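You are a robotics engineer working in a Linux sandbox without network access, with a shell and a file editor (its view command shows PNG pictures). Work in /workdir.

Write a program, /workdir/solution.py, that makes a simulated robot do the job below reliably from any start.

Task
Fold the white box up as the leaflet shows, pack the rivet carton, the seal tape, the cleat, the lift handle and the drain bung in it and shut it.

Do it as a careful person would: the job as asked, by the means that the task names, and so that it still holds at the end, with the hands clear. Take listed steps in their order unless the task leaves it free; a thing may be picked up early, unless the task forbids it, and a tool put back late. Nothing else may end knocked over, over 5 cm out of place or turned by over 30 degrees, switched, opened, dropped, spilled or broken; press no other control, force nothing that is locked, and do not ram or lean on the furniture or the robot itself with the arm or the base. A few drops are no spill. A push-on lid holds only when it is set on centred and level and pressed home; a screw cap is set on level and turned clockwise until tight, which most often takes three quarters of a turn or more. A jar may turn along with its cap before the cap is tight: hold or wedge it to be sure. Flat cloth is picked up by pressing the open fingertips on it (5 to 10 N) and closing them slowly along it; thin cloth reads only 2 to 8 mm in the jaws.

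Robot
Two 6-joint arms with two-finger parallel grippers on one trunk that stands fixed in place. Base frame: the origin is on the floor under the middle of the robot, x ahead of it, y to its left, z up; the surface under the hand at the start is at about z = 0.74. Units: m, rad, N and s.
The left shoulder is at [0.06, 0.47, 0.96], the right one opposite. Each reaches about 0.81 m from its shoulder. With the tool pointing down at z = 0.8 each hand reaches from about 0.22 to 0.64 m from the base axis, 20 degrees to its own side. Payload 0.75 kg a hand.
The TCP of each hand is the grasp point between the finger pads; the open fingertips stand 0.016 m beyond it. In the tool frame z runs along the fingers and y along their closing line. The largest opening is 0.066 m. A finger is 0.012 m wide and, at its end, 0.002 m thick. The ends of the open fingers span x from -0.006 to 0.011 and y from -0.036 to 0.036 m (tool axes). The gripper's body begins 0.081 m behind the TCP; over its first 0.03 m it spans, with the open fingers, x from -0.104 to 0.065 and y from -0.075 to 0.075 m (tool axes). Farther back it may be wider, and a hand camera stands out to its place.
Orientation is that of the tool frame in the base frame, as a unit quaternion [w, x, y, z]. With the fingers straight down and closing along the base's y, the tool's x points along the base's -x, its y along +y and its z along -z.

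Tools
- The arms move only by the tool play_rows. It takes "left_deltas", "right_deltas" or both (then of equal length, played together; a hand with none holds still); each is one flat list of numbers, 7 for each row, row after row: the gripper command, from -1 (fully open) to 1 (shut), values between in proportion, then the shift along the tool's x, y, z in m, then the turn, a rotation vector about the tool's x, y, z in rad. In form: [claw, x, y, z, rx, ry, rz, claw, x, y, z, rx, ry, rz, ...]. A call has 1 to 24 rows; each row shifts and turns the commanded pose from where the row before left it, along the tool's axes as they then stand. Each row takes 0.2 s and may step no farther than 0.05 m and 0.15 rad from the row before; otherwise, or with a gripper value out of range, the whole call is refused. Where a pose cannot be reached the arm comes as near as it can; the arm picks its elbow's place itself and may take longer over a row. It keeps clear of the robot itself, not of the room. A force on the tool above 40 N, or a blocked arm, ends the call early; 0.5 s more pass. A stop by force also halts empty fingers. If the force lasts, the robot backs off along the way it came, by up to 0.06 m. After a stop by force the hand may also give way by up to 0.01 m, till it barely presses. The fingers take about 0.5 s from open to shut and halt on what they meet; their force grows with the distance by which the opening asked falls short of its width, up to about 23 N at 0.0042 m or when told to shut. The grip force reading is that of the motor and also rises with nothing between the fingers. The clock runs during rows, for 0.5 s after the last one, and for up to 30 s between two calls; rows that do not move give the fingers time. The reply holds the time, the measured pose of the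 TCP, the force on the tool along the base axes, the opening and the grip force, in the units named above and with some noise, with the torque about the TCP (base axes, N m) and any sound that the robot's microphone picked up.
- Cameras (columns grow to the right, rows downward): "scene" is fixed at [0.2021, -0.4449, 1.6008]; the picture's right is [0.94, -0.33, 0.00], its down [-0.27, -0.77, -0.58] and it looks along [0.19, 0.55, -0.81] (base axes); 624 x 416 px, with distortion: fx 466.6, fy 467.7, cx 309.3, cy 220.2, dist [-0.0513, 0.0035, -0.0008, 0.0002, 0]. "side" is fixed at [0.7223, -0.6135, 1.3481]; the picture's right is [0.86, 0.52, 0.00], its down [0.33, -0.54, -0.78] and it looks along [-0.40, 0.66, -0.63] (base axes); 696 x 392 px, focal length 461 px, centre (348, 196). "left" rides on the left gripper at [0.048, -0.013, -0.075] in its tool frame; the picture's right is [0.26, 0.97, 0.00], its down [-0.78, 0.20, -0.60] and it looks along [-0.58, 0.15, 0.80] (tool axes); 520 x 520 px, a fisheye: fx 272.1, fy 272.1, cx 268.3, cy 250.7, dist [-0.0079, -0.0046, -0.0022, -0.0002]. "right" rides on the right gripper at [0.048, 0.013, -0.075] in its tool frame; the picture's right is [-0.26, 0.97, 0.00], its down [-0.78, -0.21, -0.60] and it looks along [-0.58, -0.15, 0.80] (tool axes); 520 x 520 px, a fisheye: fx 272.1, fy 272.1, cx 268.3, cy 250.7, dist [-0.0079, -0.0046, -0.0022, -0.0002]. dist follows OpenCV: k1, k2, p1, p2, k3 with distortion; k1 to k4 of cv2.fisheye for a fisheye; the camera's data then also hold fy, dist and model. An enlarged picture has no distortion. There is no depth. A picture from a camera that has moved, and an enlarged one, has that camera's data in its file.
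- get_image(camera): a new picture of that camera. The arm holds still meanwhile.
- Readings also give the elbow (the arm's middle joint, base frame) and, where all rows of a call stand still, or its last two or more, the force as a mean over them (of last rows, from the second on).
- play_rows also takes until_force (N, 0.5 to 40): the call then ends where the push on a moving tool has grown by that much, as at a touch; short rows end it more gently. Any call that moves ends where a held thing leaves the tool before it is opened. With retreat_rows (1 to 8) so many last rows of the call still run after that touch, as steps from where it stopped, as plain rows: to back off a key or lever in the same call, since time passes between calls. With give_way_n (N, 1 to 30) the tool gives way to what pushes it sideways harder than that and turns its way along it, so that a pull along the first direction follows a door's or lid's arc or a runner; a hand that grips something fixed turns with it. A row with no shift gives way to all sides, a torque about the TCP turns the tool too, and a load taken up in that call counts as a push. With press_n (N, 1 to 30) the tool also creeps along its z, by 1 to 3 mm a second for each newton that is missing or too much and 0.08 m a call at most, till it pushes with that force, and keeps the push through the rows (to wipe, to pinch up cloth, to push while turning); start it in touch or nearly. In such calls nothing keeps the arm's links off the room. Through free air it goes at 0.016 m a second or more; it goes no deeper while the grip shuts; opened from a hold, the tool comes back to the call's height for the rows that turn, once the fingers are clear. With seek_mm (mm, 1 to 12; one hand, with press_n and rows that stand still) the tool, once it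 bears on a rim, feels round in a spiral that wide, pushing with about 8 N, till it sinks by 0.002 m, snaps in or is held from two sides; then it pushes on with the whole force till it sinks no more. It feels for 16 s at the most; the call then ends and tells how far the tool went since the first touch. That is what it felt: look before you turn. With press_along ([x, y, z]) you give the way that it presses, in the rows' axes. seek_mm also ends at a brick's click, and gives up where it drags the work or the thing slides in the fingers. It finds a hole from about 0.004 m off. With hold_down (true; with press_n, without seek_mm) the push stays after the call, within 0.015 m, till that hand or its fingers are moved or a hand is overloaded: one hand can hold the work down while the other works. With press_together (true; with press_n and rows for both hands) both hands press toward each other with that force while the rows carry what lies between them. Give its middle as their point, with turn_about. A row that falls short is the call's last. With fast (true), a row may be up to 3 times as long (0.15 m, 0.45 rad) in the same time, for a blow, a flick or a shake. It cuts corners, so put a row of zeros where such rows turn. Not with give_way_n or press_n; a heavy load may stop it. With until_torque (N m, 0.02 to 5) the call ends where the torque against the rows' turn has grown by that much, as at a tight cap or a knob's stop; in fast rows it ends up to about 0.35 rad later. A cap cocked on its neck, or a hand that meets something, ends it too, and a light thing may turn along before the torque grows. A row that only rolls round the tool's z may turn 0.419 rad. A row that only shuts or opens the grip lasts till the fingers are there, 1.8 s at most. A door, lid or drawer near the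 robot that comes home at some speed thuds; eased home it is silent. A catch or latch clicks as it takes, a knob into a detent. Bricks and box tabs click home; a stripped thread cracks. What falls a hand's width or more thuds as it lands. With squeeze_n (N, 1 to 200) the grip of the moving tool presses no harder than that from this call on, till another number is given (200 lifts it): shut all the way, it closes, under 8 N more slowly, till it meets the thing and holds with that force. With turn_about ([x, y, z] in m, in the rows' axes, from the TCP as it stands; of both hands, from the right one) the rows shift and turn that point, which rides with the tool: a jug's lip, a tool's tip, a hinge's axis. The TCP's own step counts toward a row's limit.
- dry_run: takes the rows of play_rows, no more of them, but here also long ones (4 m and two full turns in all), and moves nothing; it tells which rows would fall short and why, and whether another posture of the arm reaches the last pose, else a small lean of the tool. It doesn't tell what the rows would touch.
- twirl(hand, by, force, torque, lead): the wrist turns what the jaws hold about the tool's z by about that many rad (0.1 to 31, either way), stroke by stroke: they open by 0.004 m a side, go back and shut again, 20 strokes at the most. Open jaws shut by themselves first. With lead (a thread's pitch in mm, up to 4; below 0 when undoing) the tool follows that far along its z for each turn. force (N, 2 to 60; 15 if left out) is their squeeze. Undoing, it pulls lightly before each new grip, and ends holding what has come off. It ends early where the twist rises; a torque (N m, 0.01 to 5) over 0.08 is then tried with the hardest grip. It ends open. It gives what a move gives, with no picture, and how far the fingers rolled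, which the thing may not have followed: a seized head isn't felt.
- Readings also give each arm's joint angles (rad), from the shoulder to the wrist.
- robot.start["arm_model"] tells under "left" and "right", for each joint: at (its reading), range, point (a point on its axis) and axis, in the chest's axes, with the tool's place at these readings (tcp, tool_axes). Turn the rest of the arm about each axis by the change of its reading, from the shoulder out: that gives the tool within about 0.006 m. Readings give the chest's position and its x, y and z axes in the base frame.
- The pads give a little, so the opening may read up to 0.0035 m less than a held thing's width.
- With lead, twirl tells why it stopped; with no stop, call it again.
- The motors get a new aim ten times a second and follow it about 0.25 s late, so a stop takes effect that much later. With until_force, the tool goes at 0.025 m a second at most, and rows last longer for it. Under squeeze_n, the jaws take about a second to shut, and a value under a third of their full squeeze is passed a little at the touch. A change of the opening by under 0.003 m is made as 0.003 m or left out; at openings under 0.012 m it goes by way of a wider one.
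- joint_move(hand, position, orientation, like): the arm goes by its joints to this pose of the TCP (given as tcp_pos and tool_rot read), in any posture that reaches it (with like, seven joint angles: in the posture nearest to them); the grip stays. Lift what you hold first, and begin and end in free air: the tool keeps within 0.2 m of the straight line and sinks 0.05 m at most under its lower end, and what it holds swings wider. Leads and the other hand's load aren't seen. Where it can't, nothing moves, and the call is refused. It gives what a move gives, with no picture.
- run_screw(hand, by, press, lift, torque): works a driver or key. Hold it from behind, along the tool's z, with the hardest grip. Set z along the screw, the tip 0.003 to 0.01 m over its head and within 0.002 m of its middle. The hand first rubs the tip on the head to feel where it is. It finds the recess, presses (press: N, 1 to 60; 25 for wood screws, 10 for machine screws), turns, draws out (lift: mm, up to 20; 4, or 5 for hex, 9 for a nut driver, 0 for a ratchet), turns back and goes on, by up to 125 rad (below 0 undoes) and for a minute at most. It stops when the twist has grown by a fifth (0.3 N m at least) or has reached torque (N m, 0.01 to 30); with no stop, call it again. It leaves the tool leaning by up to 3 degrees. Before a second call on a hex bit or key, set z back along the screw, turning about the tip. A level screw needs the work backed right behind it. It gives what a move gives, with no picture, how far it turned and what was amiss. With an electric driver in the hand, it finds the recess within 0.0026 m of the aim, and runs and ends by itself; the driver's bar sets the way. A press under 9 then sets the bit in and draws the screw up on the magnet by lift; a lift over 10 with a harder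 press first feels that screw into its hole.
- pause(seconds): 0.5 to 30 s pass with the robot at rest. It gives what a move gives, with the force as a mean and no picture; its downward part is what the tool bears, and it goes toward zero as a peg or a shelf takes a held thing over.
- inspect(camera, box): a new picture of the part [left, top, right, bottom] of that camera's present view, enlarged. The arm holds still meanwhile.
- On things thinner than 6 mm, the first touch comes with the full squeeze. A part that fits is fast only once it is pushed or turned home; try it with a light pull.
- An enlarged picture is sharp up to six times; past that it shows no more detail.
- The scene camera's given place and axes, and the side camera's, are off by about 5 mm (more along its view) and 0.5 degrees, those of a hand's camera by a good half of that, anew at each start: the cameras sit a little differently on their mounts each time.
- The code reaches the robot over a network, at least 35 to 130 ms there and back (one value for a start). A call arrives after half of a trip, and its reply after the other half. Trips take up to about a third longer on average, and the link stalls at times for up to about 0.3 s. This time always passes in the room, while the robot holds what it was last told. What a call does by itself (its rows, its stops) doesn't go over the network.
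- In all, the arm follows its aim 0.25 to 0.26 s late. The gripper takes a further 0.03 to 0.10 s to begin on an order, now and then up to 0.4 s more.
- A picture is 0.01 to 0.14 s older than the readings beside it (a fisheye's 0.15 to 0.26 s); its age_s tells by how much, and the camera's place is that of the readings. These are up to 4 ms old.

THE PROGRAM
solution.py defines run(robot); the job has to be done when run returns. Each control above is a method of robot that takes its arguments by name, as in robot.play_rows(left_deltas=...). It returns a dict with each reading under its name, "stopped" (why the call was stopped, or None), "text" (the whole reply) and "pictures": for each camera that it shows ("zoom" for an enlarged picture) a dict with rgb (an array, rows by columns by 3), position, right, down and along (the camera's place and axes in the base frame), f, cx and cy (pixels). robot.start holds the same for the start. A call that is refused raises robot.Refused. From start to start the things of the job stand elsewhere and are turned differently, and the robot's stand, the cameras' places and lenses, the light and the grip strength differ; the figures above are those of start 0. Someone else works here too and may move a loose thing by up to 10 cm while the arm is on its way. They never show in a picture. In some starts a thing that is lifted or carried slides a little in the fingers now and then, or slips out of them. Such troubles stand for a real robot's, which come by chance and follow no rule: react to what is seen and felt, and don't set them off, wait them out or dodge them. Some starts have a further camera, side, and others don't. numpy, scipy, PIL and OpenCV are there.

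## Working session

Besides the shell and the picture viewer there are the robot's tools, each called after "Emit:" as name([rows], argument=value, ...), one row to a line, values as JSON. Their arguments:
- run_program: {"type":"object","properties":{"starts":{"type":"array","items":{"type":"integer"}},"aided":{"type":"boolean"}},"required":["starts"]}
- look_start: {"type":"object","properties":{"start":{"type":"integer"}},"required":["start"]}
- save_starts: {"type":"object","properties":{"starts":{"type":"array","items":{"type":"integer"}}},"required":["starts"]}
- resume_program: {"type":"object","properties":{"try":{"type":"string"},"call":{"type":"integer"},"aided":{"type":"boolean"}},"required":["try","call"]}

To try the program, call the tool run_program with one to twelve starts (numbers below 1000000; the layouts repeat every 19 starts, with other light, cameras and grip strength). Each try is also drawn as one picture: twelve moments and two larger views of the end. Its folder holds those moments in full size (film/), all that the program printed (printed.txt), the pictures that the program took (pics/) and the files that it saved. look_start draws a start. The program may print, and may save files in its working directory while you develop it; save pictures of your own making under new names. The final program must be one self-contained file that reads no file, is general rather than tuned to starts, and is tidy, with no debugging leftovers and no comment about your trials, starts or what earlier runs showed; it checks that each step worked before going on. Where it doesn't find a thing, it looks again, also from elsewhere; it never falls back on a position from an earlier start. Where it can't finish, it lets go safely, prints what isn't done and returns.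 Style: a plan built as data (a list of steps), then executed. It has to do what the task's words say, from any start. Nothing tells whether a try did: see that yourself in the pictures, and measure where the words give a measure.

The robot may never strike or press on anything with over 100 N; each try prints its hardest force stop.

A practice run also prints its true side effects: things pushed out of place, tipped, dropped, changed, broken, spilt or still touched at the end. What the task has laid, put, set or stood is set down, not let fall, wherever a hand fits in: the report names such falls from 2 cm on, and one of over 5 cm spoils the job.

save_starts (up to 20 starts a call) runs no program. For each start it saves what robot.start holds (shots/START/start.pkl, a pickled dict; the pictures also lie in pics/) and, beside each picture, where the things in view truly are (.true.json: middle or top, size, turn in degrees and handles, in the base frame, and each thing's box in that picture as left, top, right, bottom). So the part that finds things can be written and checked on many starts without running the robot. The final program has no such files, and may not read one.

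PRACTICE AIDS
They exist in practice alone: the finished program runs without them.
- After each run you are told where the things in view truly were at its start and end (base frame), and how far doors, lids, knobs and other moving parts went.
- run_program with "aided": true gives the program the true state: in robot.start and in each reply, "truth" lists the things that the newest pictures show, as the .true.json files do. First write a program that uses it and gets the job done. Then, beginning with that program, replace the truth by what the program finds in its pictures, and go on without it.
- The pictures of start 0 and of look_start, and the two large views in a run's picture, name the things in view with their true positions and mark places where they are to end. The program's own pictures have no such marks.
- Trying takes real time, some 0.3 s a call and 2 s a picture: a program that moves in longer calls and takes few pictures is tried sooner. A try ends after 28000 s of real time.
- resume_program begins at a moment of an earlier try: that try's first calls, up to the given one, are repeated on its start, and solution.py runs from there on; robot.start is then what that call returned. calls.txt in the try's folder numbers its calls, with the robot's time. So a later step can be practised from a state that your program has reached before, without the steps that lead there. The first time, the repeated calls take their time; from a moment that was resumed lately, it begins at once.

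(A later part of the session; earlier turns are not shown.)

```bash
cd /workdir && cat dev/moves.py
```

```text
# ---------------------------------------------------------------- the hands' moves, in the box's own axes
SIDES = {-1: "near", 1: "far"}
CARRY = 0.066


def lean(degrees, heading):
    """The fingers' direction: down, and leaning so far towards that heading (degrees)."""
    a, b = np.radians([degrees, heading])
    return np.array([np.sin(a) * np.cos(b), np.sin(a) * np.sin(b), -np.cos(a)])


def level(heading):
    return lean(90, heading)


def polar(radius, degrees):
    return radius * np.array([np.cos(np.radians(degrees)), np.sin(np.radians(degrees))])


def at(box, place, z, camera, gap, push=(0, 0, 0), finger=None):
    """A goal in the box's axes (mm); with finger, the place is that of the fingertip lying towards that heading."""
    turn, r = rz(box.yaw), aim(z, x=level(camera) if np.isscalar(camera) else camera)
    p = np.array(place, float)
    if finger is not None:
        p -= np.sign(r[:, 1] @ level(finger)) * gap / 2 * r[:, 1]
    return Goal([*box.t[:2, 3], TABLE] + turn @ p / 1000, turn @ r, gap / 1000, turn @ push)


def resting(goal, force):
    """The goal raised so that the fingertips' lowest corner is at its height, pressing down."""
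    drop = 0.0055 * abs(goal.r[2, 0]) + (goal.gap / 2 + 0.002) * abs(goal.r[2, 1])
    return goal.but(UP * drop, push=-UP * force)


def pin(box, u, v, tilt, heading, force=10, gap=50, camera=180):
    """Both fingertips press the board to the table."""
    return resting(at(box, (u, v, 3), lean(tilt, heading), heading + camera, gap), force)


def edge_lift(box, s, angle, squeeze=0, lift=0, out=0):
    """The outer fingertip bears on the edge of a side that stands at angle, and drags it upwards."""
    u, up = polar(49.5 + out, angle) + polar(1.5, angle - 90)
    outward, rise = polar(lift, angle + 90) - polar(squeeze, angle)
    return at(box, (s * (101.5 + u), -62, 1.5 + up), lean(9, 90 + 90 * s), -90, 60, (s * outward, 0, rise), 90 - 90 * s)


def side_push(box, s, angle, clear=0):
    """The outer finger of the open hand behind a side that stands at angle."""
    if angle < 85:
        out, up = polar(np.interp(angle, [20, 50, 85], [44, 42, 48]) + clear, angle) + [1.5, -12]
    else:
        out, up = polar(38 + 2 * s, angle) + polar(1.5 + clear, angle - 90)
    return at(box, (s * (101.5 + out), -10, max(1.5 + up, 5)), -UP, -90, 60, finger=90 - 90 * s)


def swung(box, name, goal, degrees):
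    """The goal carried round a panel's crease."""
    _, points, axes = box.frames()
    pivot, turn = points[INDEX[name]], rotm(axes[INDEX[name]] * np.radians(degrees))
    return goal.but(p=pivot + turn @ (goal.p - pivot), r=turn @ goal.r)


def wall_lift(box, angle, out=0, higher=0):
    """The lower finger of the open hand under the front wall, which stands at angle."""
    v, up = polar(np.interp(angle, [25, 60], [68, 40]), angle) + polar(1.5, angle - 90)
    return at(box, (0, -76.5 - v - out, 1.5 + up + higher), lean(45, 90), 180, 64, finger=-90)


def wall_roll(box, angle):
    """The far finger leads the inner wall over the top, through angle in all; the near one stays outside the wall."""
    up, v = polar(6.9, min(angle, 90)) + polar(37, angle) + polar(1.5 + 2.5 * (angle < 60), angle - 90)
    tilt = np.interp(angle, [100, 160], [25, 17])
    gap = min(max(v + np.interp(angle, [90, 180], [18, 8]), 30 * (angle < 90)) / np.cos(np.radians(tilt)), 65)
    push = -UP * np.interp(angle, [40, 90, 150], [0, 5, 8])
    return at(box, (0, -76.5 + v, 50.6 + up), lean(tilt, 90), 180, gap, push, finger=90)


def grip(box, name, u, v, heading, camera, gap=0, above=0):
    """The jaws across a panel's faces; place (mm) and the fingers' heading are those on the flat blank."""
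    t = box.frames()[0][INDEX[name]]
    r = aim(level(heading), x=level(heading + 90 * camera))
    return Goal(t[:3, :3] @ [u, v, above] / 1000 + t[:3, 3], t[:3, :3] @ r, gap / 1000)


def ear_name(s, end):
    return SIDES[s] + (" back ear" if end > 0 else " front ear")


def ear_turn(box, s, end, angles):
    name = ear_name(s, end)
    return [grip(box.copy({SIDES[s]: 88, name: a}), name, 127 * s, 114 * end, 90 + 90 * s, -end) for a in angles]


def front_pins(box):
    """Ways for the right hand to hold the blank down by its flat front."""
    return [pin(box, -10, -100, 38, 80, 16), pin(box, -50, -165, 38, 85, 14), pin(box, 70, -165, 32, 80, 14, 0, 90)]


def firm_pin(box, s):
    """The hold that withstands a hard push on a side's edge."""
    return pin(box, -15 * s, -74, 38, 80, 26, 60)


def wall_pinch(box, tilt, aside, gap):
    """The jaws slantwise over the double wall, so that shutting them lifts the inner wall's foot."""
    z = rx(np.radians(tilt)) @ lean(aside, 0)
    return at(box, (-3, -70 + 0.3 * min(tilt, 0), 7 + 0.1 * aside + 0.2 * abs(tilt)), z, 180, gap)


def pitched(box, degrees):
    """The box tipped up on its front edge."""
    other, edge, turn = box.copy(), np.array([0, -0.078, 0]), rx(np.radians(degrees) - np.arcsin(box.t[2, 1]))
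    other.t = box.t @ pose(edge - turn @ edge, turn)
    return other


def wall_grip(box, aside=28, gap=0):
    """The jaws across the double front wall."""
    return Goal(box.t[:3] @ [-0.01, -0.073, 0.02, 1], box.t[:3, :3] @ aim(lean(aside, 0), x=level(180)), gap / 1000)


def wing_turn(box, s, angles):
    name = SIDES[s] + " wing"
    return [grip(box.copy({name: a}), name, 125 * s, 230, -90 - s * np.interp(a, [30, 135], [5, 20]), s) for a in angles]


def flap_turn(box, poses):
    """The flap held by its faces while back wall, lid and flap go through these angles."""
    return [grip(box.copy(dict(zip(("back", "lid", "flap"), p))), "flap", 0, 290, np.interp(sum(p), [60, 150], [-90, -65]), -1)
            for p in poses]


def lid_lift(box, angle, clear=0):
    """The fingers' edges behind the crease of the flap, the lid and the back wall standing at angle."""
    v, up = polar(192, angle)
    return at(box, (0, 84 + v + clear, up - 28), lean(22, -90), -90, 50)


def lid_push(box, angle, reach, force=0):
    """The fingertips on the lid, which is folded by angle, reach mm from its crease."""
    corner = 1.5 + 5.5 * abs(np.cos(np.radians(angle + 32)))
    up, v = polar(reach, -angle) + polar(corner, 90 - angle)
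    return at(box, (0, 76.5 + v, 50.6 + up), lean(32, -90), -90, 50, -force * UP)


def flap_push(box, lid, flap, clear=0):
    """The shut fingertips on the outside of the flap."""
    up, v = polar(142.9, -lid) + polar(23, -lid - flap) + polar(3 + clear, 90 - lid - flap)
    return at(box, (0, 76.5 + v, 50.6 + up), lean(50, 90), 180, 0, (0, np.interp(flap, [70, 100], [0, 4]), 0))


def wing_pinch(box, s, steps, out=0):
    """One finger on the wing's edge, the other behind the lid; each step is the wing's angle and the jaws' skew."""
    name, path = SIDES[s] + " wing", []
    for angle, skew in steps:
        along, across = polar(42, 180 - angle - skew)
        gap = across + 3 + (along + 7 * np.sign(skew)) * np.tan(np.radians(skew))
        path.append(grip(box.copy({name: 180 - skew}), name, (96.5 + along - out) * s, 225, 8 * s - 90, 1,
                         gap, gap / 2 - across - 1.5))
    return path


def side_grip(box, s, tilt=0):
    return at(box, (101.5 * s, -15, 24), lean(tilt, -90), -90, 0)


def floor_pin(box):
    return pin(box, 0, 36, 25, -90, 18, 28, 0)


def roll_path(box):
    """From behind the leaning front wall till the inner wall hangs down inside."""
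    start = max(box["top"] + box["inner"], 0)
    upright = wall_roll(box, start).but(push=(0, 0, 0))
    return ([upright.but(p=swung(box, "front", upright, a).p) for a in np.linspace(min(box["front"], 60) - 112, -12, 5)]
            + [wall_roll(box, a) for a in np.linspace(start, 155, 11)])


def ridge_press(box, u, tilt, force):
    return pin(box, u, -70, tilt, -90, force, 40, 0).but(UP * 0.05)


def wall_stop(box):
    """The shut fingertips press on the front wall's top, out of the lid's way."""
    return at(box, (0, -69, 53), lean(52, 90), 180, 0, -14 * UP)


def backed(goal, distance, gap=None):
    """The goal drawn back along the fingers."""
    return goal.but(-distance * goal.r[:, 2], gap=goal.gap if gap is None else gap, push=(0, 0, 0))


def raised(goal, height):
    """The goal raised by the steepest way along the faces of the jaws."""
    way = UP - goal.r[:, 1] * goal.r[2, 1]
    return goal.but(way * height / way[2])


def grasp(thing, t, turn, along, across):
    """The open jaws round a thing that lies at t; they are turned on it, and lean along and across their faces."""
    r = rz(np.radians(turn)) @ rx(np.radians(across)) @ ry(np.radians(along)) @ DOWN
    goal = Goal([thing.grip[0], 0, 0.003], r, min(thing.width(turn) + 0.016, OPEN))
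    depth = min((thing.grip[1] - resting(goal, 0).p[2]) / -r[2, 2], 0.012)
    return goal.but(p=t[:3, :3] @ ([thing.grip[0], 0, thing.grip[1]] + depth * r[:, 2]) + t[:3, 3], r=t[:3, :3] @ r)


def slots(box, thing, turn):
    """The two ways round in which a thing lies at its place in the box."""
    yaw = -np.radians(turn) * thing.round
    return [box.t @ pose([*thing.slot, BOARD], rz(yaw + s * np.pi / 2)) for s in (-1, 1)]


def in_tray(box, t):
    return (np.abs((inv(box.t) @ t)[:2, 3]) < [0.1, 0.073]).all()


def lid_raise(box):
    """From behind the open lid till the back wall stands and the lid begins to fold."""
    if box["lid"] < 20:
        return ([lid_lift(box, box["back"], 15)] + [lid_lift(box, a) for a in np.linspace(box["back"], 90, 6)]
                + [lid_push(box, *a) for a in ((6, 100), (10, 60), (20, 58))])
    upright = lid_push(box, box["lid"], 60)
    return [upright.but(p=swung(box, "back", upright, a).p) for a in np.linspace(box["back"] - 115, 0, 7)]


def look_down(hand, p, tilt):
    """A place to look down on the table at p from."""
    z = lean(tilt, bearing(hand, p))
    return Goal([*p[:2], TABLE] - 0.15 * z, aim(z, x=level(bearing(hand, p) + 180)), OPEN)


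def bearing(hand, p):
    """The heading (degrees) from a shoulder to a point."""
    return np.degrees(np.arctan2(*(p[:2] - shoulder(hand)[:2])[::-1]))


def pad(box, hand, u, v, tilt, skew):
    """A light pin that leans away from the hand's shoulder."""
    heading = bearing(hand, box.t @ [u / 1000, v / 1000, 0, 1]) - np.degrees(box.yaw) + skew
    return pin(box, u, v, tilt, heading, 6.5, 30)


def slot_reach(box, hand, thing):
    return {hand: at(box, (*thing.slot * 1000, 6), lean(25 * (hand == "right"), 90), 270, thing.grip[2] * 1000 + 20)}
```

```bash
cd /workdir && cat dev/body.py && cat dev/ed.py && cat dev/world.py
```

```text
# ---------------------------------------------------------------- room for the arms
DECK_FRONT, DECK_BOTTOM, DECK_TOP = 0.18, 0.77, 0.833


def along_edges(corners, pairs, step):
    return np.vstack([np.linspace(corners[i], corners[k], 2 + int(np.linalg.norm(corners[i] - corners[k]) / step))
                      for i, k in pairs])


def frustum(a, b):
    """Points on the edges between two level rectangles, each x, x, y, y, z in mm."""
    corners = np.array([(r[i], r[k], r[4]) for r in (a, b) for i, k in ((0, 2), (1, 2), (1, 3), (0, 3))]) / 1000
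    pairs = [(k + n, (k + 1) % 4 + n) for k in range(4) for n in (0, 4)] + [(k, k + 4) for k in range(4)]
    return np.unique(along_edges(corners, pairs, 0.022), axis=0)


FINGER = np.vstack([frustum((-3, 9, 0, 2.5, 16), (-24, 22, 2, 26, -45)),
                    frustum((-26, 26, 0, 27, -55), (-26, 26, 0, 27, -76))])
HOUSING = np.vstack([frustum((-22, 22, -75, 75, -81), (-22, 22, -75, 75, -101)),
                     frustum((-104, -45, -22, 22, -96), (-122, -45, -22, 22, -150)),
                     frustum((42, 66, -23, -3, -72), (42, 66, -23, -3, -93))])


def body(hand, q, gap):
    """Balls (x, y, z, radius) that outline an arm and its hand, the fingers first."""
    t, joints, _ = chain(hand, q)
    finger = FINGER + [0, gap / 2, 0]
    points = np.vstack([finger, finger * [1, -1, 1], HOUSING * [1, SIDE[hand], 1]]) @ t[:3, :3].T + t[:3, 3]
    links = along_edges([joints[0], joints[2], joints[3], t[:3, 3] - 0.125 * t[:3, 2]], [(0, 1), (1, 2), (2, 3)], 0.035)
    return np.vstack([np.c_[points, np.zeros(len(points))], np.c_[links, np.full(len(links), 0.036)]])


def apart(a, b):
    return (cdist(a[:, :3], b[:, :3]) - a[:, 3:] - b[:, 3]).min()


def off_deck(balls):
    d = np.column_stack([balls[:, 0] - DECK_FRONT, np.maximum(DECK_BOTTOM - balls[:, 2], balls[:, 2] - DECK_TOP)])
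    return (np.linalg.norm(np.maximum(d, 0), axis=1) + np.minimum(d.max(1), 0) - balls[:, 3]).min()


def joint_room(q):
    """How far (scaled to m) the joints are from their ends, from a stretched elbow and from a straight wrist."""
    return 0.06 * min((q - LIMITS[:, 0]).min() - 0.08, (LIMITS[:, 1] - q).min() - 0.08, q[2] - 0.55, q[4] - 0.2)


def box_balls(box, step=0.03):
    """Points along the panels' rims and over the floor."""
    ts = box.frames()[0]
    flat = [along_edges(np.c_[poly, np.zeros(len(poly))], [(k - 1, k) for k in range(len(poly))], step) for poly in OUTLINES]
    flat[0] = table_grid((0, 0), 0.1, 0.2 / round(0.2 / step), 0).reshape(-1, 3) * [1, 0.75, 0]
    points = np.vstack([p @ t[:3, :3].T + t[:3, 3] for p, t in zip(flat, ts)])
    return np.c_[points, np.zeros(len(points))]


class Ground:
    """How high things stand on the table, cell by cell."""
    CENTRE, HALF, CELL = np.array([0.45, 0.05]), 0.7, 0.005

    def __init__(self):
        self.fixed = np.zeros(self.grid.shape[:2], np.float32)
        self.height, self.free = self.fixed, self.fixed + 1

    @property
    def grid(self):
        return table_grid(self.CENTRE, self.HALF, self.CELL, TABLE)

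    def under(self, thing, margin):
        return (np.abs((self.grid - thing.t[:3, 3]) @ thing.t[:3, :3]) < thing.size / 2 + margin).all(-1)

    def survey(self, overhead, box, things):
        """Note what else stands on the table. What is wide counts as rising away from the robot, like a leaflet's stand."""
        grid = self.grid
        flat = ((grid - box.t[:3, 3]) @ box.t[:3, :2]).reshape(-1, 2)
        blank = np.any([in_polygon(flat, poly) for poly in OUTLINES], 0).reshape(grid.shape[:2])
        free = (overhead.share("wood", grid, 1.0) > 0.45) | ndimage.binary_dilation(blank, iterations=4)
        x, y = grid[0, :, 0], grid[:, 0, 1]
        off_table = np.cumsum((y > box.t[1, 3]) & (free[:, (x > 0.26) & (x < 0.44)].mean(1) < 0.6)) > 0
        free |= ndimage.binary_dilation(off_table, iterations=3)[:, None] | (x < 0.25)
        for thing in things:
            free |= self.under(thing, 0.01)
        wide = ndimage.binary_opening(~free, np.ones((13, 13)))
        self.fixed = np.where(wide, np.minimum(1.4 * self.CELL * np.cumsum(wide, 1), 0.27),
                              0.038 * ndimage.binary_opening(~free & ~wide, np.ones((3, 3)))).astype(np.float32)
        self.mark(things)

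    def mark(self, things):
        height = np.max([self.fixed] + [np.float32(thing.size[2]) * self.under(thing, 0) for thing in things], 0)
        outside, nearest = ndimage.distance_transform_edt(height == 0, return_indices=True)
        self.free = np.float32(self.CELL * np.where(height == 0, outside - 0.5, 0.5 - ndimage.distance_transform_edt(height)))
        self.height = height[tuple(nearest)]

    def room(self, balls):
        cells = (balls[:, :2] - self.CENTRE + self.HALF) / self.CELL
        beside, above = sample(self.free, cells, 1.0), balls[:, 2] - TABLE - sample(self.height, cells)
        return (np.maximum(beside, 0.6 * above) - balls[:, 3]).min()


TOUCHING = {"arm": -0.014, "deck": -0.010, "table": -0.002}


def rooms(ground, arms):
    """The spare room (m) of each kind for arms given as joints and opening."""
    balls = {h: body(h, *arms[h]) for h in arms}
    out = {"the other arm": apart(*balls.values()) - 0.016} if len(arms) > 1 else {}
    for h, b in balls.items():
        out.update({h + " joints": joint_room(arms[h][0]), h + " deck": off_deck(b) - 0.012,
                    h + " table": b[2 * len(FINGER):, 2].min() - TABLE + 0.0, h + " things": ground.room(b) - 0.003})
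    return out


def tray_room(box, tool, gap, balls):
    """The spare room between an arm (its tool's pose and its balls) and the tray into which it reaches."""
    t, rest = inv(box.t) @ tool, balls[2 * len(FINGER):]
    tips, roots = (np.array([(x, s * (gap * 500 + y), z) for x in xs for s in (-1, 1)]) / 1000 @ t[:3, :3].T + t[:3, 3]
                   for xs, y, z in (((-3, 9), 2.5, 16), ((-24, 22), 26, -45)))
    p = np.vstack([tips, tips + (roots - tips) * (0.052 - tips[:, 2:]) / (roots - tips)[:, 2:]])
    return min(0.1 - np.abs(p[:, 0]).max(), 0.07 - np.abs(p[:, 1] - 0.002).max(),
               off_block(rest, box.t, [0, 0, 0], [0.107, 0.082, 0.056]),
               off_block(rest, box.frames()[0][INDEX["lid"]], [0, 0.195, 0], [0.1, 0.1, 0.045]))


def off_block(balls, t, middle, half):
    beyond = np.abs((balls[:, :3] - t[:3, 3]) @ t[:3, :3] - middle) - half
    return (np.linalg.norm(np.maximum(beyond, 0), axis=1) + np.minimum(beyond.max(1), 0) - balls[:, 3]).min()
def ed(name,*pairs):
    p=f'/workdir/dev/{name}.py'; s=open(p).read()
    for a,b in zip(pairs[::2],pairs[1::2]):
        if a not in s: print('MISSING in',name,':',a[:70])
        s=s.replace(a,b)
    open(p,'w').write(s)
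def put(name,text):
    """replace (or append) the functions / methods given in text, by name"""
    import re
    p=f'/workdir/dev/{name}.py'; s=open(p).read()
    text=text.strip('\n'); ind=re.match(r' *',text).group()
    last=None
    for blk in re.split(rf'\n+(?={ind}(?:def|class) )',text):
        head=re.match(rf'{ind}(def|class) \w+',blk).group()
        m=re.search(rf'^{head}\b.*?(?=\n+ {{0,{len(ind)}}}[^ \n]|\n*\Z)',s,re.S|re.M)
        if m: s=s[:m.start()]+blk+s[m.end():]; last=m.start()+len(blk)
        elif last: blk=('\n\n' if ind else '\n\n\n')+blk; s=s[:last]+blk+s[last:]; last+=len(blk)
        else: s=s.rstrip('\n')+('\n\n' if ind else '\n\n\n')+blk+'\n'
    open(p,'w').write(s)
def cut(name,*fns):
    import re
    p=f'/workdir/dev/{name}.py'; s=open(p).read()
    for fn in fns:
        ind=re.search(rf'^( *)(def|class) {fn}\b',s,re.M).group(1)
        s=re.sub(rf'^{ind}(def|class) {fn}\b.*?(\n+(?= {{0,{len(ind)}}}[^ \n])|\Z)','',s,count=1,flags=re.S|re.M)
    open(p,'w').write(s)
# true worlds for offline checks
import json,glob
def true_things(s):
    T={}
    for k in (s,s+19):
        for f in glob.glob(f'/workdir/shots/{k}/pics/*.true.json'):
            for t in json.load(open(f))['things']:
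                if 'centre' in t and t.get('size'): T.setdefault((t['name'],round(t['centre'][0]*30),round(t['centre'][1]*30)),t)
    return list(T.values())
def true_world(rig,s):
    T=true_things(s); things=[Thing(*a) for a in THINGS]; g=rig.ground; g.fixed=g.fixed*0; box=None
    for t in T:
        P=pose([*t['centre'][:2],TABLE],rz(np.radians(t['yaw']))); loc=(g.grid-P[:3,3])@P[:3,:3]; m=(np.abs(loc)<np.array(t['size'])/2+.002).all(-1)
        if t['name']=='white box': box=Box(*t['centre'][:2],np.radians(t['yaw']))
        elif t['name'] in [a[0] for a in THINGS]: next(h for h in things if h.name==t['name']).t=P
        elif t['name']=='leaflet': g.fixed=np.maximum(g.fixed,m*np.minimum(1.4*g.CELL*np.cumsum(m,1),.27)).astype(np.float32)
        else: g.fixed=np.maximum(g.fixed,m*.038).astype(np.float32)
    g.mark(things); return box,things
```

```bash
cd /workdir && cat dev/load.py; grep -n "LIMITS" dev/base.py | head -3; cat > /tmp/q.py <<'E'
import sys,types,os
src=open('/workdir/solution.py').read()
exec(compile(src,'/workdir/solution.py','exec')); exec(open('/workdir/dev/world.py').read())
import builtins; print=builtins.print
np.set_printoptions(precision=2,suppress=True)
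spy=types.SimpleNamespace(start=pickle.load(open(f'/workdir/shots/0/start.pkl','rb')),Refused=Exception); j=Job(spy)
for yaw in (-.3,-.15,0,.15):
  box=Box(0.40,0.16,yaw)
  for s in (-1,1):
    print(yaw,s,[j.rig.joints_for('left',g) for g in (edge_lift(box,s,0,out=7),edge_lift(box,s,52),side_push(box,s,20,14))])
E
python3 /tmp/q.py
```

```text
exec(open('/workdir/dev/off.py').read())
import zlib,glob
def unplain(o):
    if isinstance(o, dict):
        d = {k: unplain(v) for k, v in o.items()}
        if '__cls' in d:
            x = object.__new__(globals()[d.pop('__cls')]); x.__dict__.update(d); return x
        return d
    if isinstance(o, (list, tuple)): return type(o)(unplain(v) for v in o)
    return o
def load(run,n=None):
    d=glob.glob(f'/workdir/runs/{run}*')[0]
    n=n or max(int(f.split('_')[-1][:-4]) for f in glob.glob(d+'/snap_*'))
    return unplain(pickle.loads(zlib.decompress(open(f'{d}/snap_{n}.pkl','rb').read()))[1]),{e['n']:e for e in pickle.load(open(d+'/log.pkl','rb'))}
71:LIMITS = np.array([[-3.05, 3.05], [-1.81, 1.22], [0.035, 2.95], [-3.05, 3.05], [-1.83, 2.199], [-3.05, 3.05]])
-0.3 -1 [array([ 1.09,  0.46,  2.07, -0.23,  0.52,  2.55]), array([ 1.04,  0.39,  1.98, -0.17,  0.65,  2.44]), array([ 0.91,  0.42,  2.09, -0.  ,  0.62,  2.18])]
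-0.3 1 [array([0.71, 1.36, 0.23, 0.06, 1.69, 1.99]), array([0.73, 1.3 , 0.23, 0.07, 1.76, 2.01]), array([ 0.66,  1.08,  0.78, -0.  ,  1.29,  1.93])]
-0.15 -1 [array([ 1.11,  0.51,  1.96, -0.23,  0.59,  2.72]), array([ 1.06,  0.44,  1.89, -0.19,  0.72,  2.62]), array([ 0.95,  0.45,  2.04, -0.  ,  0.65,  2.37])]
-0.15 1 [array([0.67, 1.36, 0.23, 0.08, 1.68, 2.1 ]), array([0.69, 1.3 , 0.23, 0.08, 1.75, 2.12]), array([ 0.63,  1.04,  0.85, -0.  ,  1.25,  2.05])]
0 -1 [array([ 1.12,  0.56,  1.85, -0.23,  0.67,  2.87]), array([ 1.07,  0.5 ,  1.79, -0.2 ,  0.78,  2.77]), array([ 0.98,  0.48,  1.97, -0.  ,  0.68,  2.55])]
0 1 [array([0.63, 1.36, 0.23, 0.09, 1.68, 2.21]), array([0.66, 1.25, 0.33, 0.1 , 1.69, 2.23]), array([ 0.6 ,  1.  ,  0.94, -0.  ,  1.21,  2.17])]
0.15 -1 [array([ 1.12,  0.62,  1.73, -0.22,  0.75,  3.  ]), array([ 1.07,  0.55,  1.69, -0.2 ,  0.86,  2.92]), array([ 1.  ,  0.52,  1.9 , -0.  ,  0.72,  2.72])]
0.15 1 [array([0.59, 1.36, 0.23, 0.11, 1.66, 2.32]), array([0.62, 1.15, 0.53, 0.11, 1.58, 2.34]), array([ 0.57,  0.95,  1.03, -0.  ,  1.16,  2.29])]
```

```bash
cd /workdir && python3 - <<'E'
exec(open('dev/ed.py').read())
ed('job','''rig.move(left=[edge_lift(box, s, 15, out=12), side_push(box, s, 20, 14).but(UP * 0.05)])''','''rig.move(left=[edge_lift(box, s, 15, out=12).but(UP * z) for z in (0, 0.05)])''')
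put('job','''
    def slide(self, way, length):
        """Slide the flat blank with both hands pressing on it, as far as they have room; it follows them only in part."""
        rig = self.rig
        for count in (6, 4, 3):
            pads = {h: rig.roomiest({h: [pad(box, h, u, v, tilt, skew) for box in way[:count]]} for v in vs for skew in (0, -20, 20)
                                    for tilt in (20, 32, 44) for u in (0, -60, 70))[h]
                    for h, vs in zip(HANDS, ((150, 40), (-155, -100)))}
            if rig.room(**pads) > -0.002:
                break
        self.press(**{h: pads[h][0] for h in HANDS})
        drag = {h: 3.5 * unit(pads[h][-1].p - pads[h][0].p) for h in HANDS}
        rig.move(speed=0.14, **{h: [g.but(0.08 * (g.p - pads[h][0].p), push=g.push + drag[h]) for g in pads[h][1:]] for h in HANDS})
        self.box = way[count // 2]
        self.lift(*HANDS, by=0.08)
        self.watch(*HANDS, shift=0.015 + 0.55 * length)
''')
E
python3 dev/mk.py all; python3 dev/dry.py 11 9 | cut -c1-1500
cat > /tmp/q.py <<'E'
import sys,types,os
src=open('/workdir/solution.py').read()
exec(compile(src,'/workdir/solution.py','exec')); exec(open('/workdir/dev/world.py').read())
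import builtins; print=builtins.print
np.set_printoptions(precision=3,suppress=True)
for s in (9,11):
  for t in true_things(s): print(s,t['name'],np.array(t['centre']),np.array(t['size']),round(t['yaw']))
E
python3 /tmp/q.py; ls shots/9/pics
```

```text
11 1:-116>-4@350,260,-19['5 right joints@0', '-2 right joints@0'] 1:-39>-3@350,260,-19['5 right joints@0', '-2 right joints@0'] [-10 right deck fold_side>make_room>slide] [-10 right deck fold_side>make_room>slide>lift] 1:-3>-1@371,256,-6['4 right joints@0', '-3 right joints@0'] [-3 right joints fold_side>start_side>press] [-3 right joints fold_side>start_side] 2:-25>2@440,194,-21 5:-23>5@450,239,-29 7:-22>4@430,201,-15 8:-125>3@405,100,9 16:-65>-10@390,60,-13['8 right joints@0', '16 right things@0', '8 right things@0', '5 right joints@0', '6 right joints@0'] 16:-9>-7@390,60,-13['8 right joints@0', '16 right things@0', '8 right things@0', '5 right joints@0', '6 right joints@0'] l> r r> r 19:-9>5@390,133,6 [-3 left things pack>make_room>drag>take] r 20:-7>5@440,154,15 l l 22:-10>6@425,140,9 cpu 20
9 1:-43>5@300,239,2 1:-25>6@300,239,2 1:-7>6@300,239,2 2:-50>-11@395,147,13['-6 right things@0', '-9 right things@0'] 2:-9>-7@395,147,13['-6 right things@0', '-9 right things@0'] [-7 left joints fold_side>start_side>go] [-3 left joints fold_side>start_side>press>go] [-4 right things fold_side>start_side>press>go] [-9 right things fold_side>start_side>press] [-7 left joints fold_side>start_side] [jump left fold_side>start_side] [-6 left joints fold_side>start_side] [-9 right things fold_side>start_side] [-7 left joints fold_side>start_side] [-5 left joints fold_side>raise_side>go] [-3 right things fold_side>raise_side>hold>press>go] [-6 right things fold_side>raise_side>hold>press] 5:-33>4@390,279,6 6:-13>4@360,267,-6 7:-20>5@315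,246,-4 8:-114>1@305,147,13 10:-4>6@305,147,11 13:-22>5@325,140,-7 16:-20>-10@315,114,6['0 right joints@0', '12 right things@0', '-10 right deck@0', '-9 right joints@0', '2 right joints@0'] 16:-10>-8@315,114,6['0 right joints@0', '12 right things@0', '-10 right deck@0', '-9 right joints@0', '2 right joints@0'] r r 19:-2>6@330,133,13 l> l 20:-6>5@335,206,13 l l cpu 17
9 white box [0.275 0.279 0.741] [0.203 0.153 0.003] -27
9 rivet carton [ 0.364 -0.12   0.75 ] [0.056 0.038 0.02 ] 20
9 seal tape [ 0.525 -0.033  0.749] [0.05  0.05  0.019] 166
9 cleat [0.623 0.074 0.749] [0.086 0.018 0.019] -3
9 lift handle [0.476 0.068 0.75 ] [0.094 0.022 0.022] 15
9 drain bung [0.353 0.027 0.75 ] [0.054 0.038 0.02 ] 4
9 lamp rocker [ 0.32  -0.18   0.759] [0.025 0.046 0.039] -87
9 lamp rocker [ 0.32  -0.236  0.759] [0.025 0.046 0.039] -94
9 voltmeter [ 0.405 -0.195  0.754] [0.05  0.031 0.029] -86
9 cube relay [ 0.48  -0.205  0.758] [0.028 0.028 0.036] -85
9 lamp rocker [ 0.32  -0.292  0.759] [0.025 0.046 0.039] -88
9 leaflet [0.635 0.401 0.873] [0.42  0.193 0.265] -97
11 white box [0.436 0.242 0.741] [0.203 0.153 0.003] 36
11 rivet carton [0.559 0.044 0.75 ] [0.056 0.038 0.02 ] -89
11 seal tape [ 0.622 -0.07   0.749] [0.05  0.05  0.019] -14
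11 cleat [ 0.489 -0.026  0.749] [0.086 0.018 0.019] 74
11 lift handle [0.269 0.052 0.75 ] [0.094 0.022 0.022] -88
11 drain bung [ 0.295 -0.041  0.75 ] [0.054 0.038 0.02 ] -7
11 lamp rocker [ 0.37  -0.23   0.759] [0.025 0.046 0.039] -87
000_left.json
000_left.png
000_left.true.json
000_right.json
000_right.png
000_right.true.json
000_scene.json
000_scene.png
000_scene.true.json
000_side.json
000_side.png
000_side.true.json
```

```bash
cd /workdir && python3 dev/mont.py 2 400 shots/9/pics/000_scene.png shots/11/pics/000_scene.png
```

```text
(no output)
```

View /workdir/pics/a.png

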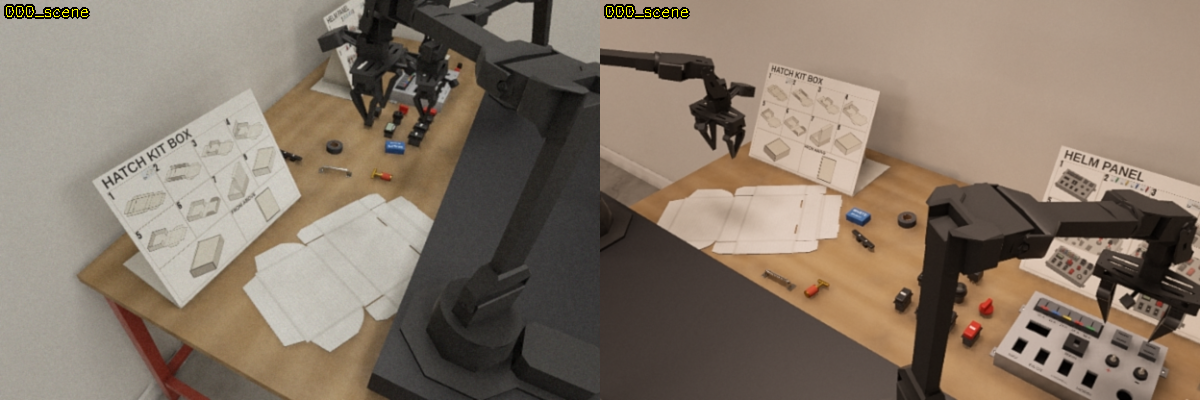

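```bash
cd /workdir && cat > dev/q0.py <<'E'
import sys,types,os
src=open('/workdir/solution.py').read()
exec(compile(src,'/workdir/solution.py','exec')); exec(open('/workdir/dev/world.py').read())
import builtins; print=builtins.print
np.set_printoptions(precision=3,suppress=True,linewidth=200)
def world(s):
    spy=types.SimpleNamespace(start=pickle.load(open(f'/workdir/shots/{s}/start.pkl','rb')),Refused=Exception); j=Job(spy)
    j.box,T=true_world(j.rig,s); j.things={t.name:t for t in T}; return j
def worst(j,n=2,**g):
    r=j.rig.rooms(**g); return [f'{k.replace("left","L").replace("right","R")} {v*1000:.0f}' for k,v in sorted(r.items(),key=lambda kv:kv[1])[:n]]
E
cat > /tmp/q.py <<'E'
exec(open('/workdir/dev/q0.py').read())
j=world(9); j.box['far']=88
for x,y,yaw in itertools.product((.38,.41),(.28,.30),(-.2,-.1,0,.1)):
    b=j.box.put(x,y,yaw); balls=box_balls(b,.015)
    print(x,y,yaw,round(1000*j.rig.ground.room(balls)),worst(j,left=edge_lift(b,-1,0,out=7),right=firm_pin(b,-1)),j.rig.joints_for('left',edge_lift(b,-1,0,out=7)),worst(j,left=side_push(b,-1,19,10),right=front_pins(b)[0]))
E
python3 /tmp/q.py
```

```text
0.38 0.28 -0.2 -16 ['R joints -31', 'L deck -21'] [ 0.965  0.28   2.442 -0.348  0.324  2.66 ] ['R joints -3', 'L deck -1']
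0.38 0.28 -0.1 4 ['R joints -37', 'L deck -18'] [ 0.989  0.308  2.383 -0.342  0.371  2.774] ['R joints -5', 'L deck -1']
0.38 0.28 0 18 ['R joints -45', 'L deck -16'] [ 1.006  0.337  2.321 -0.331  0.419  2.875] ['R joints -8', 'L deck -1']
0.38 0.28 0.1 21 ['R joints -55', 'L deck -16'] [ 1.015  0.368  2.256 -0.317  0.468  2.965] ['R joints -20', 'L deck -1']
0.38 0.3 -0.2 -13 ['R joints -49', 'L deck -21'] [ 0.919  0.253  2.501 -0.371  0.288  2.641] ['R joints -15', 'L deck -1']
0.38 0.3 -0.1 6 ['R joints -55', 'L deck -18'] [ 0.947  0.279  2.444 -0.365  0.334  2.759] ['R joints -21', 'L deck -1']
0.38 0.3 0 24 ['R joints -62', 'L deck -16'] [ 0.967  0.307  2.384 -0.353  0.382  2.861] ['R joints -28', 'L deck -1']
0.38 0.3 0.1 20 ['R joints -73', 'L deck -16'] [ 0.979  0.337  2.32  -0.337  0.431  2.953] ['R joints -37', 'L deck -1']
0.41 0.28 -0.2 -41 ['R joints -45', 'L deck -11'] [ 0.877  0.312  2.375 -0.293  0.346  2.518] ['R joints -10', 'L joints 17']
0.41 0.28 -0.1 -23 ['R joints -51', 'L deck -7'] [ 0.905  0.339  2.318 -0.3    0.392  2.647] ['R joints -14', 'L joints 18']
0.41 0.28 0 -6 ['R joints -60', 'L deck 0'] [ 0.924  0.368  2.256 -0.298  0.44   2.76 ] ['R joints -25', 'R things 17']
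0.41 0.28 0.1 -8 ['R joints -72', 'L deck 5'] [ 0.937  0.399  2.191 -0.291  0.489  2.861] ['R joints -36', 'R things 13']
0.41 0.3 -0.2 -41 ['R joints -63', 'L deck -11'] [ 0.829  0.285  2.431 -0.305  0.311  2.485] ['R joints -31', 'L joints 16']
0.41 0.3 -0.1 -20 ['R joints -69', 'L deck -7'] [ 0.86   0.311  2.376 -0.314  0.357  2.621] ['R joints -35', 'L joints 16']
0.41 0.3 0 -3 ['R joints -77', 'L deck 0'] [ 0.884  0.339  2.316 -0.313  0.404  2.738] ['R joints -42', 'L joints 17']
0.41 0.3 0.1 -9 ['R joints -88', 'L deck 5'] [ 0.899  0.369  2.253 -0.306  0.452  2.841] ['R joints -52', 'L joints 18']
```

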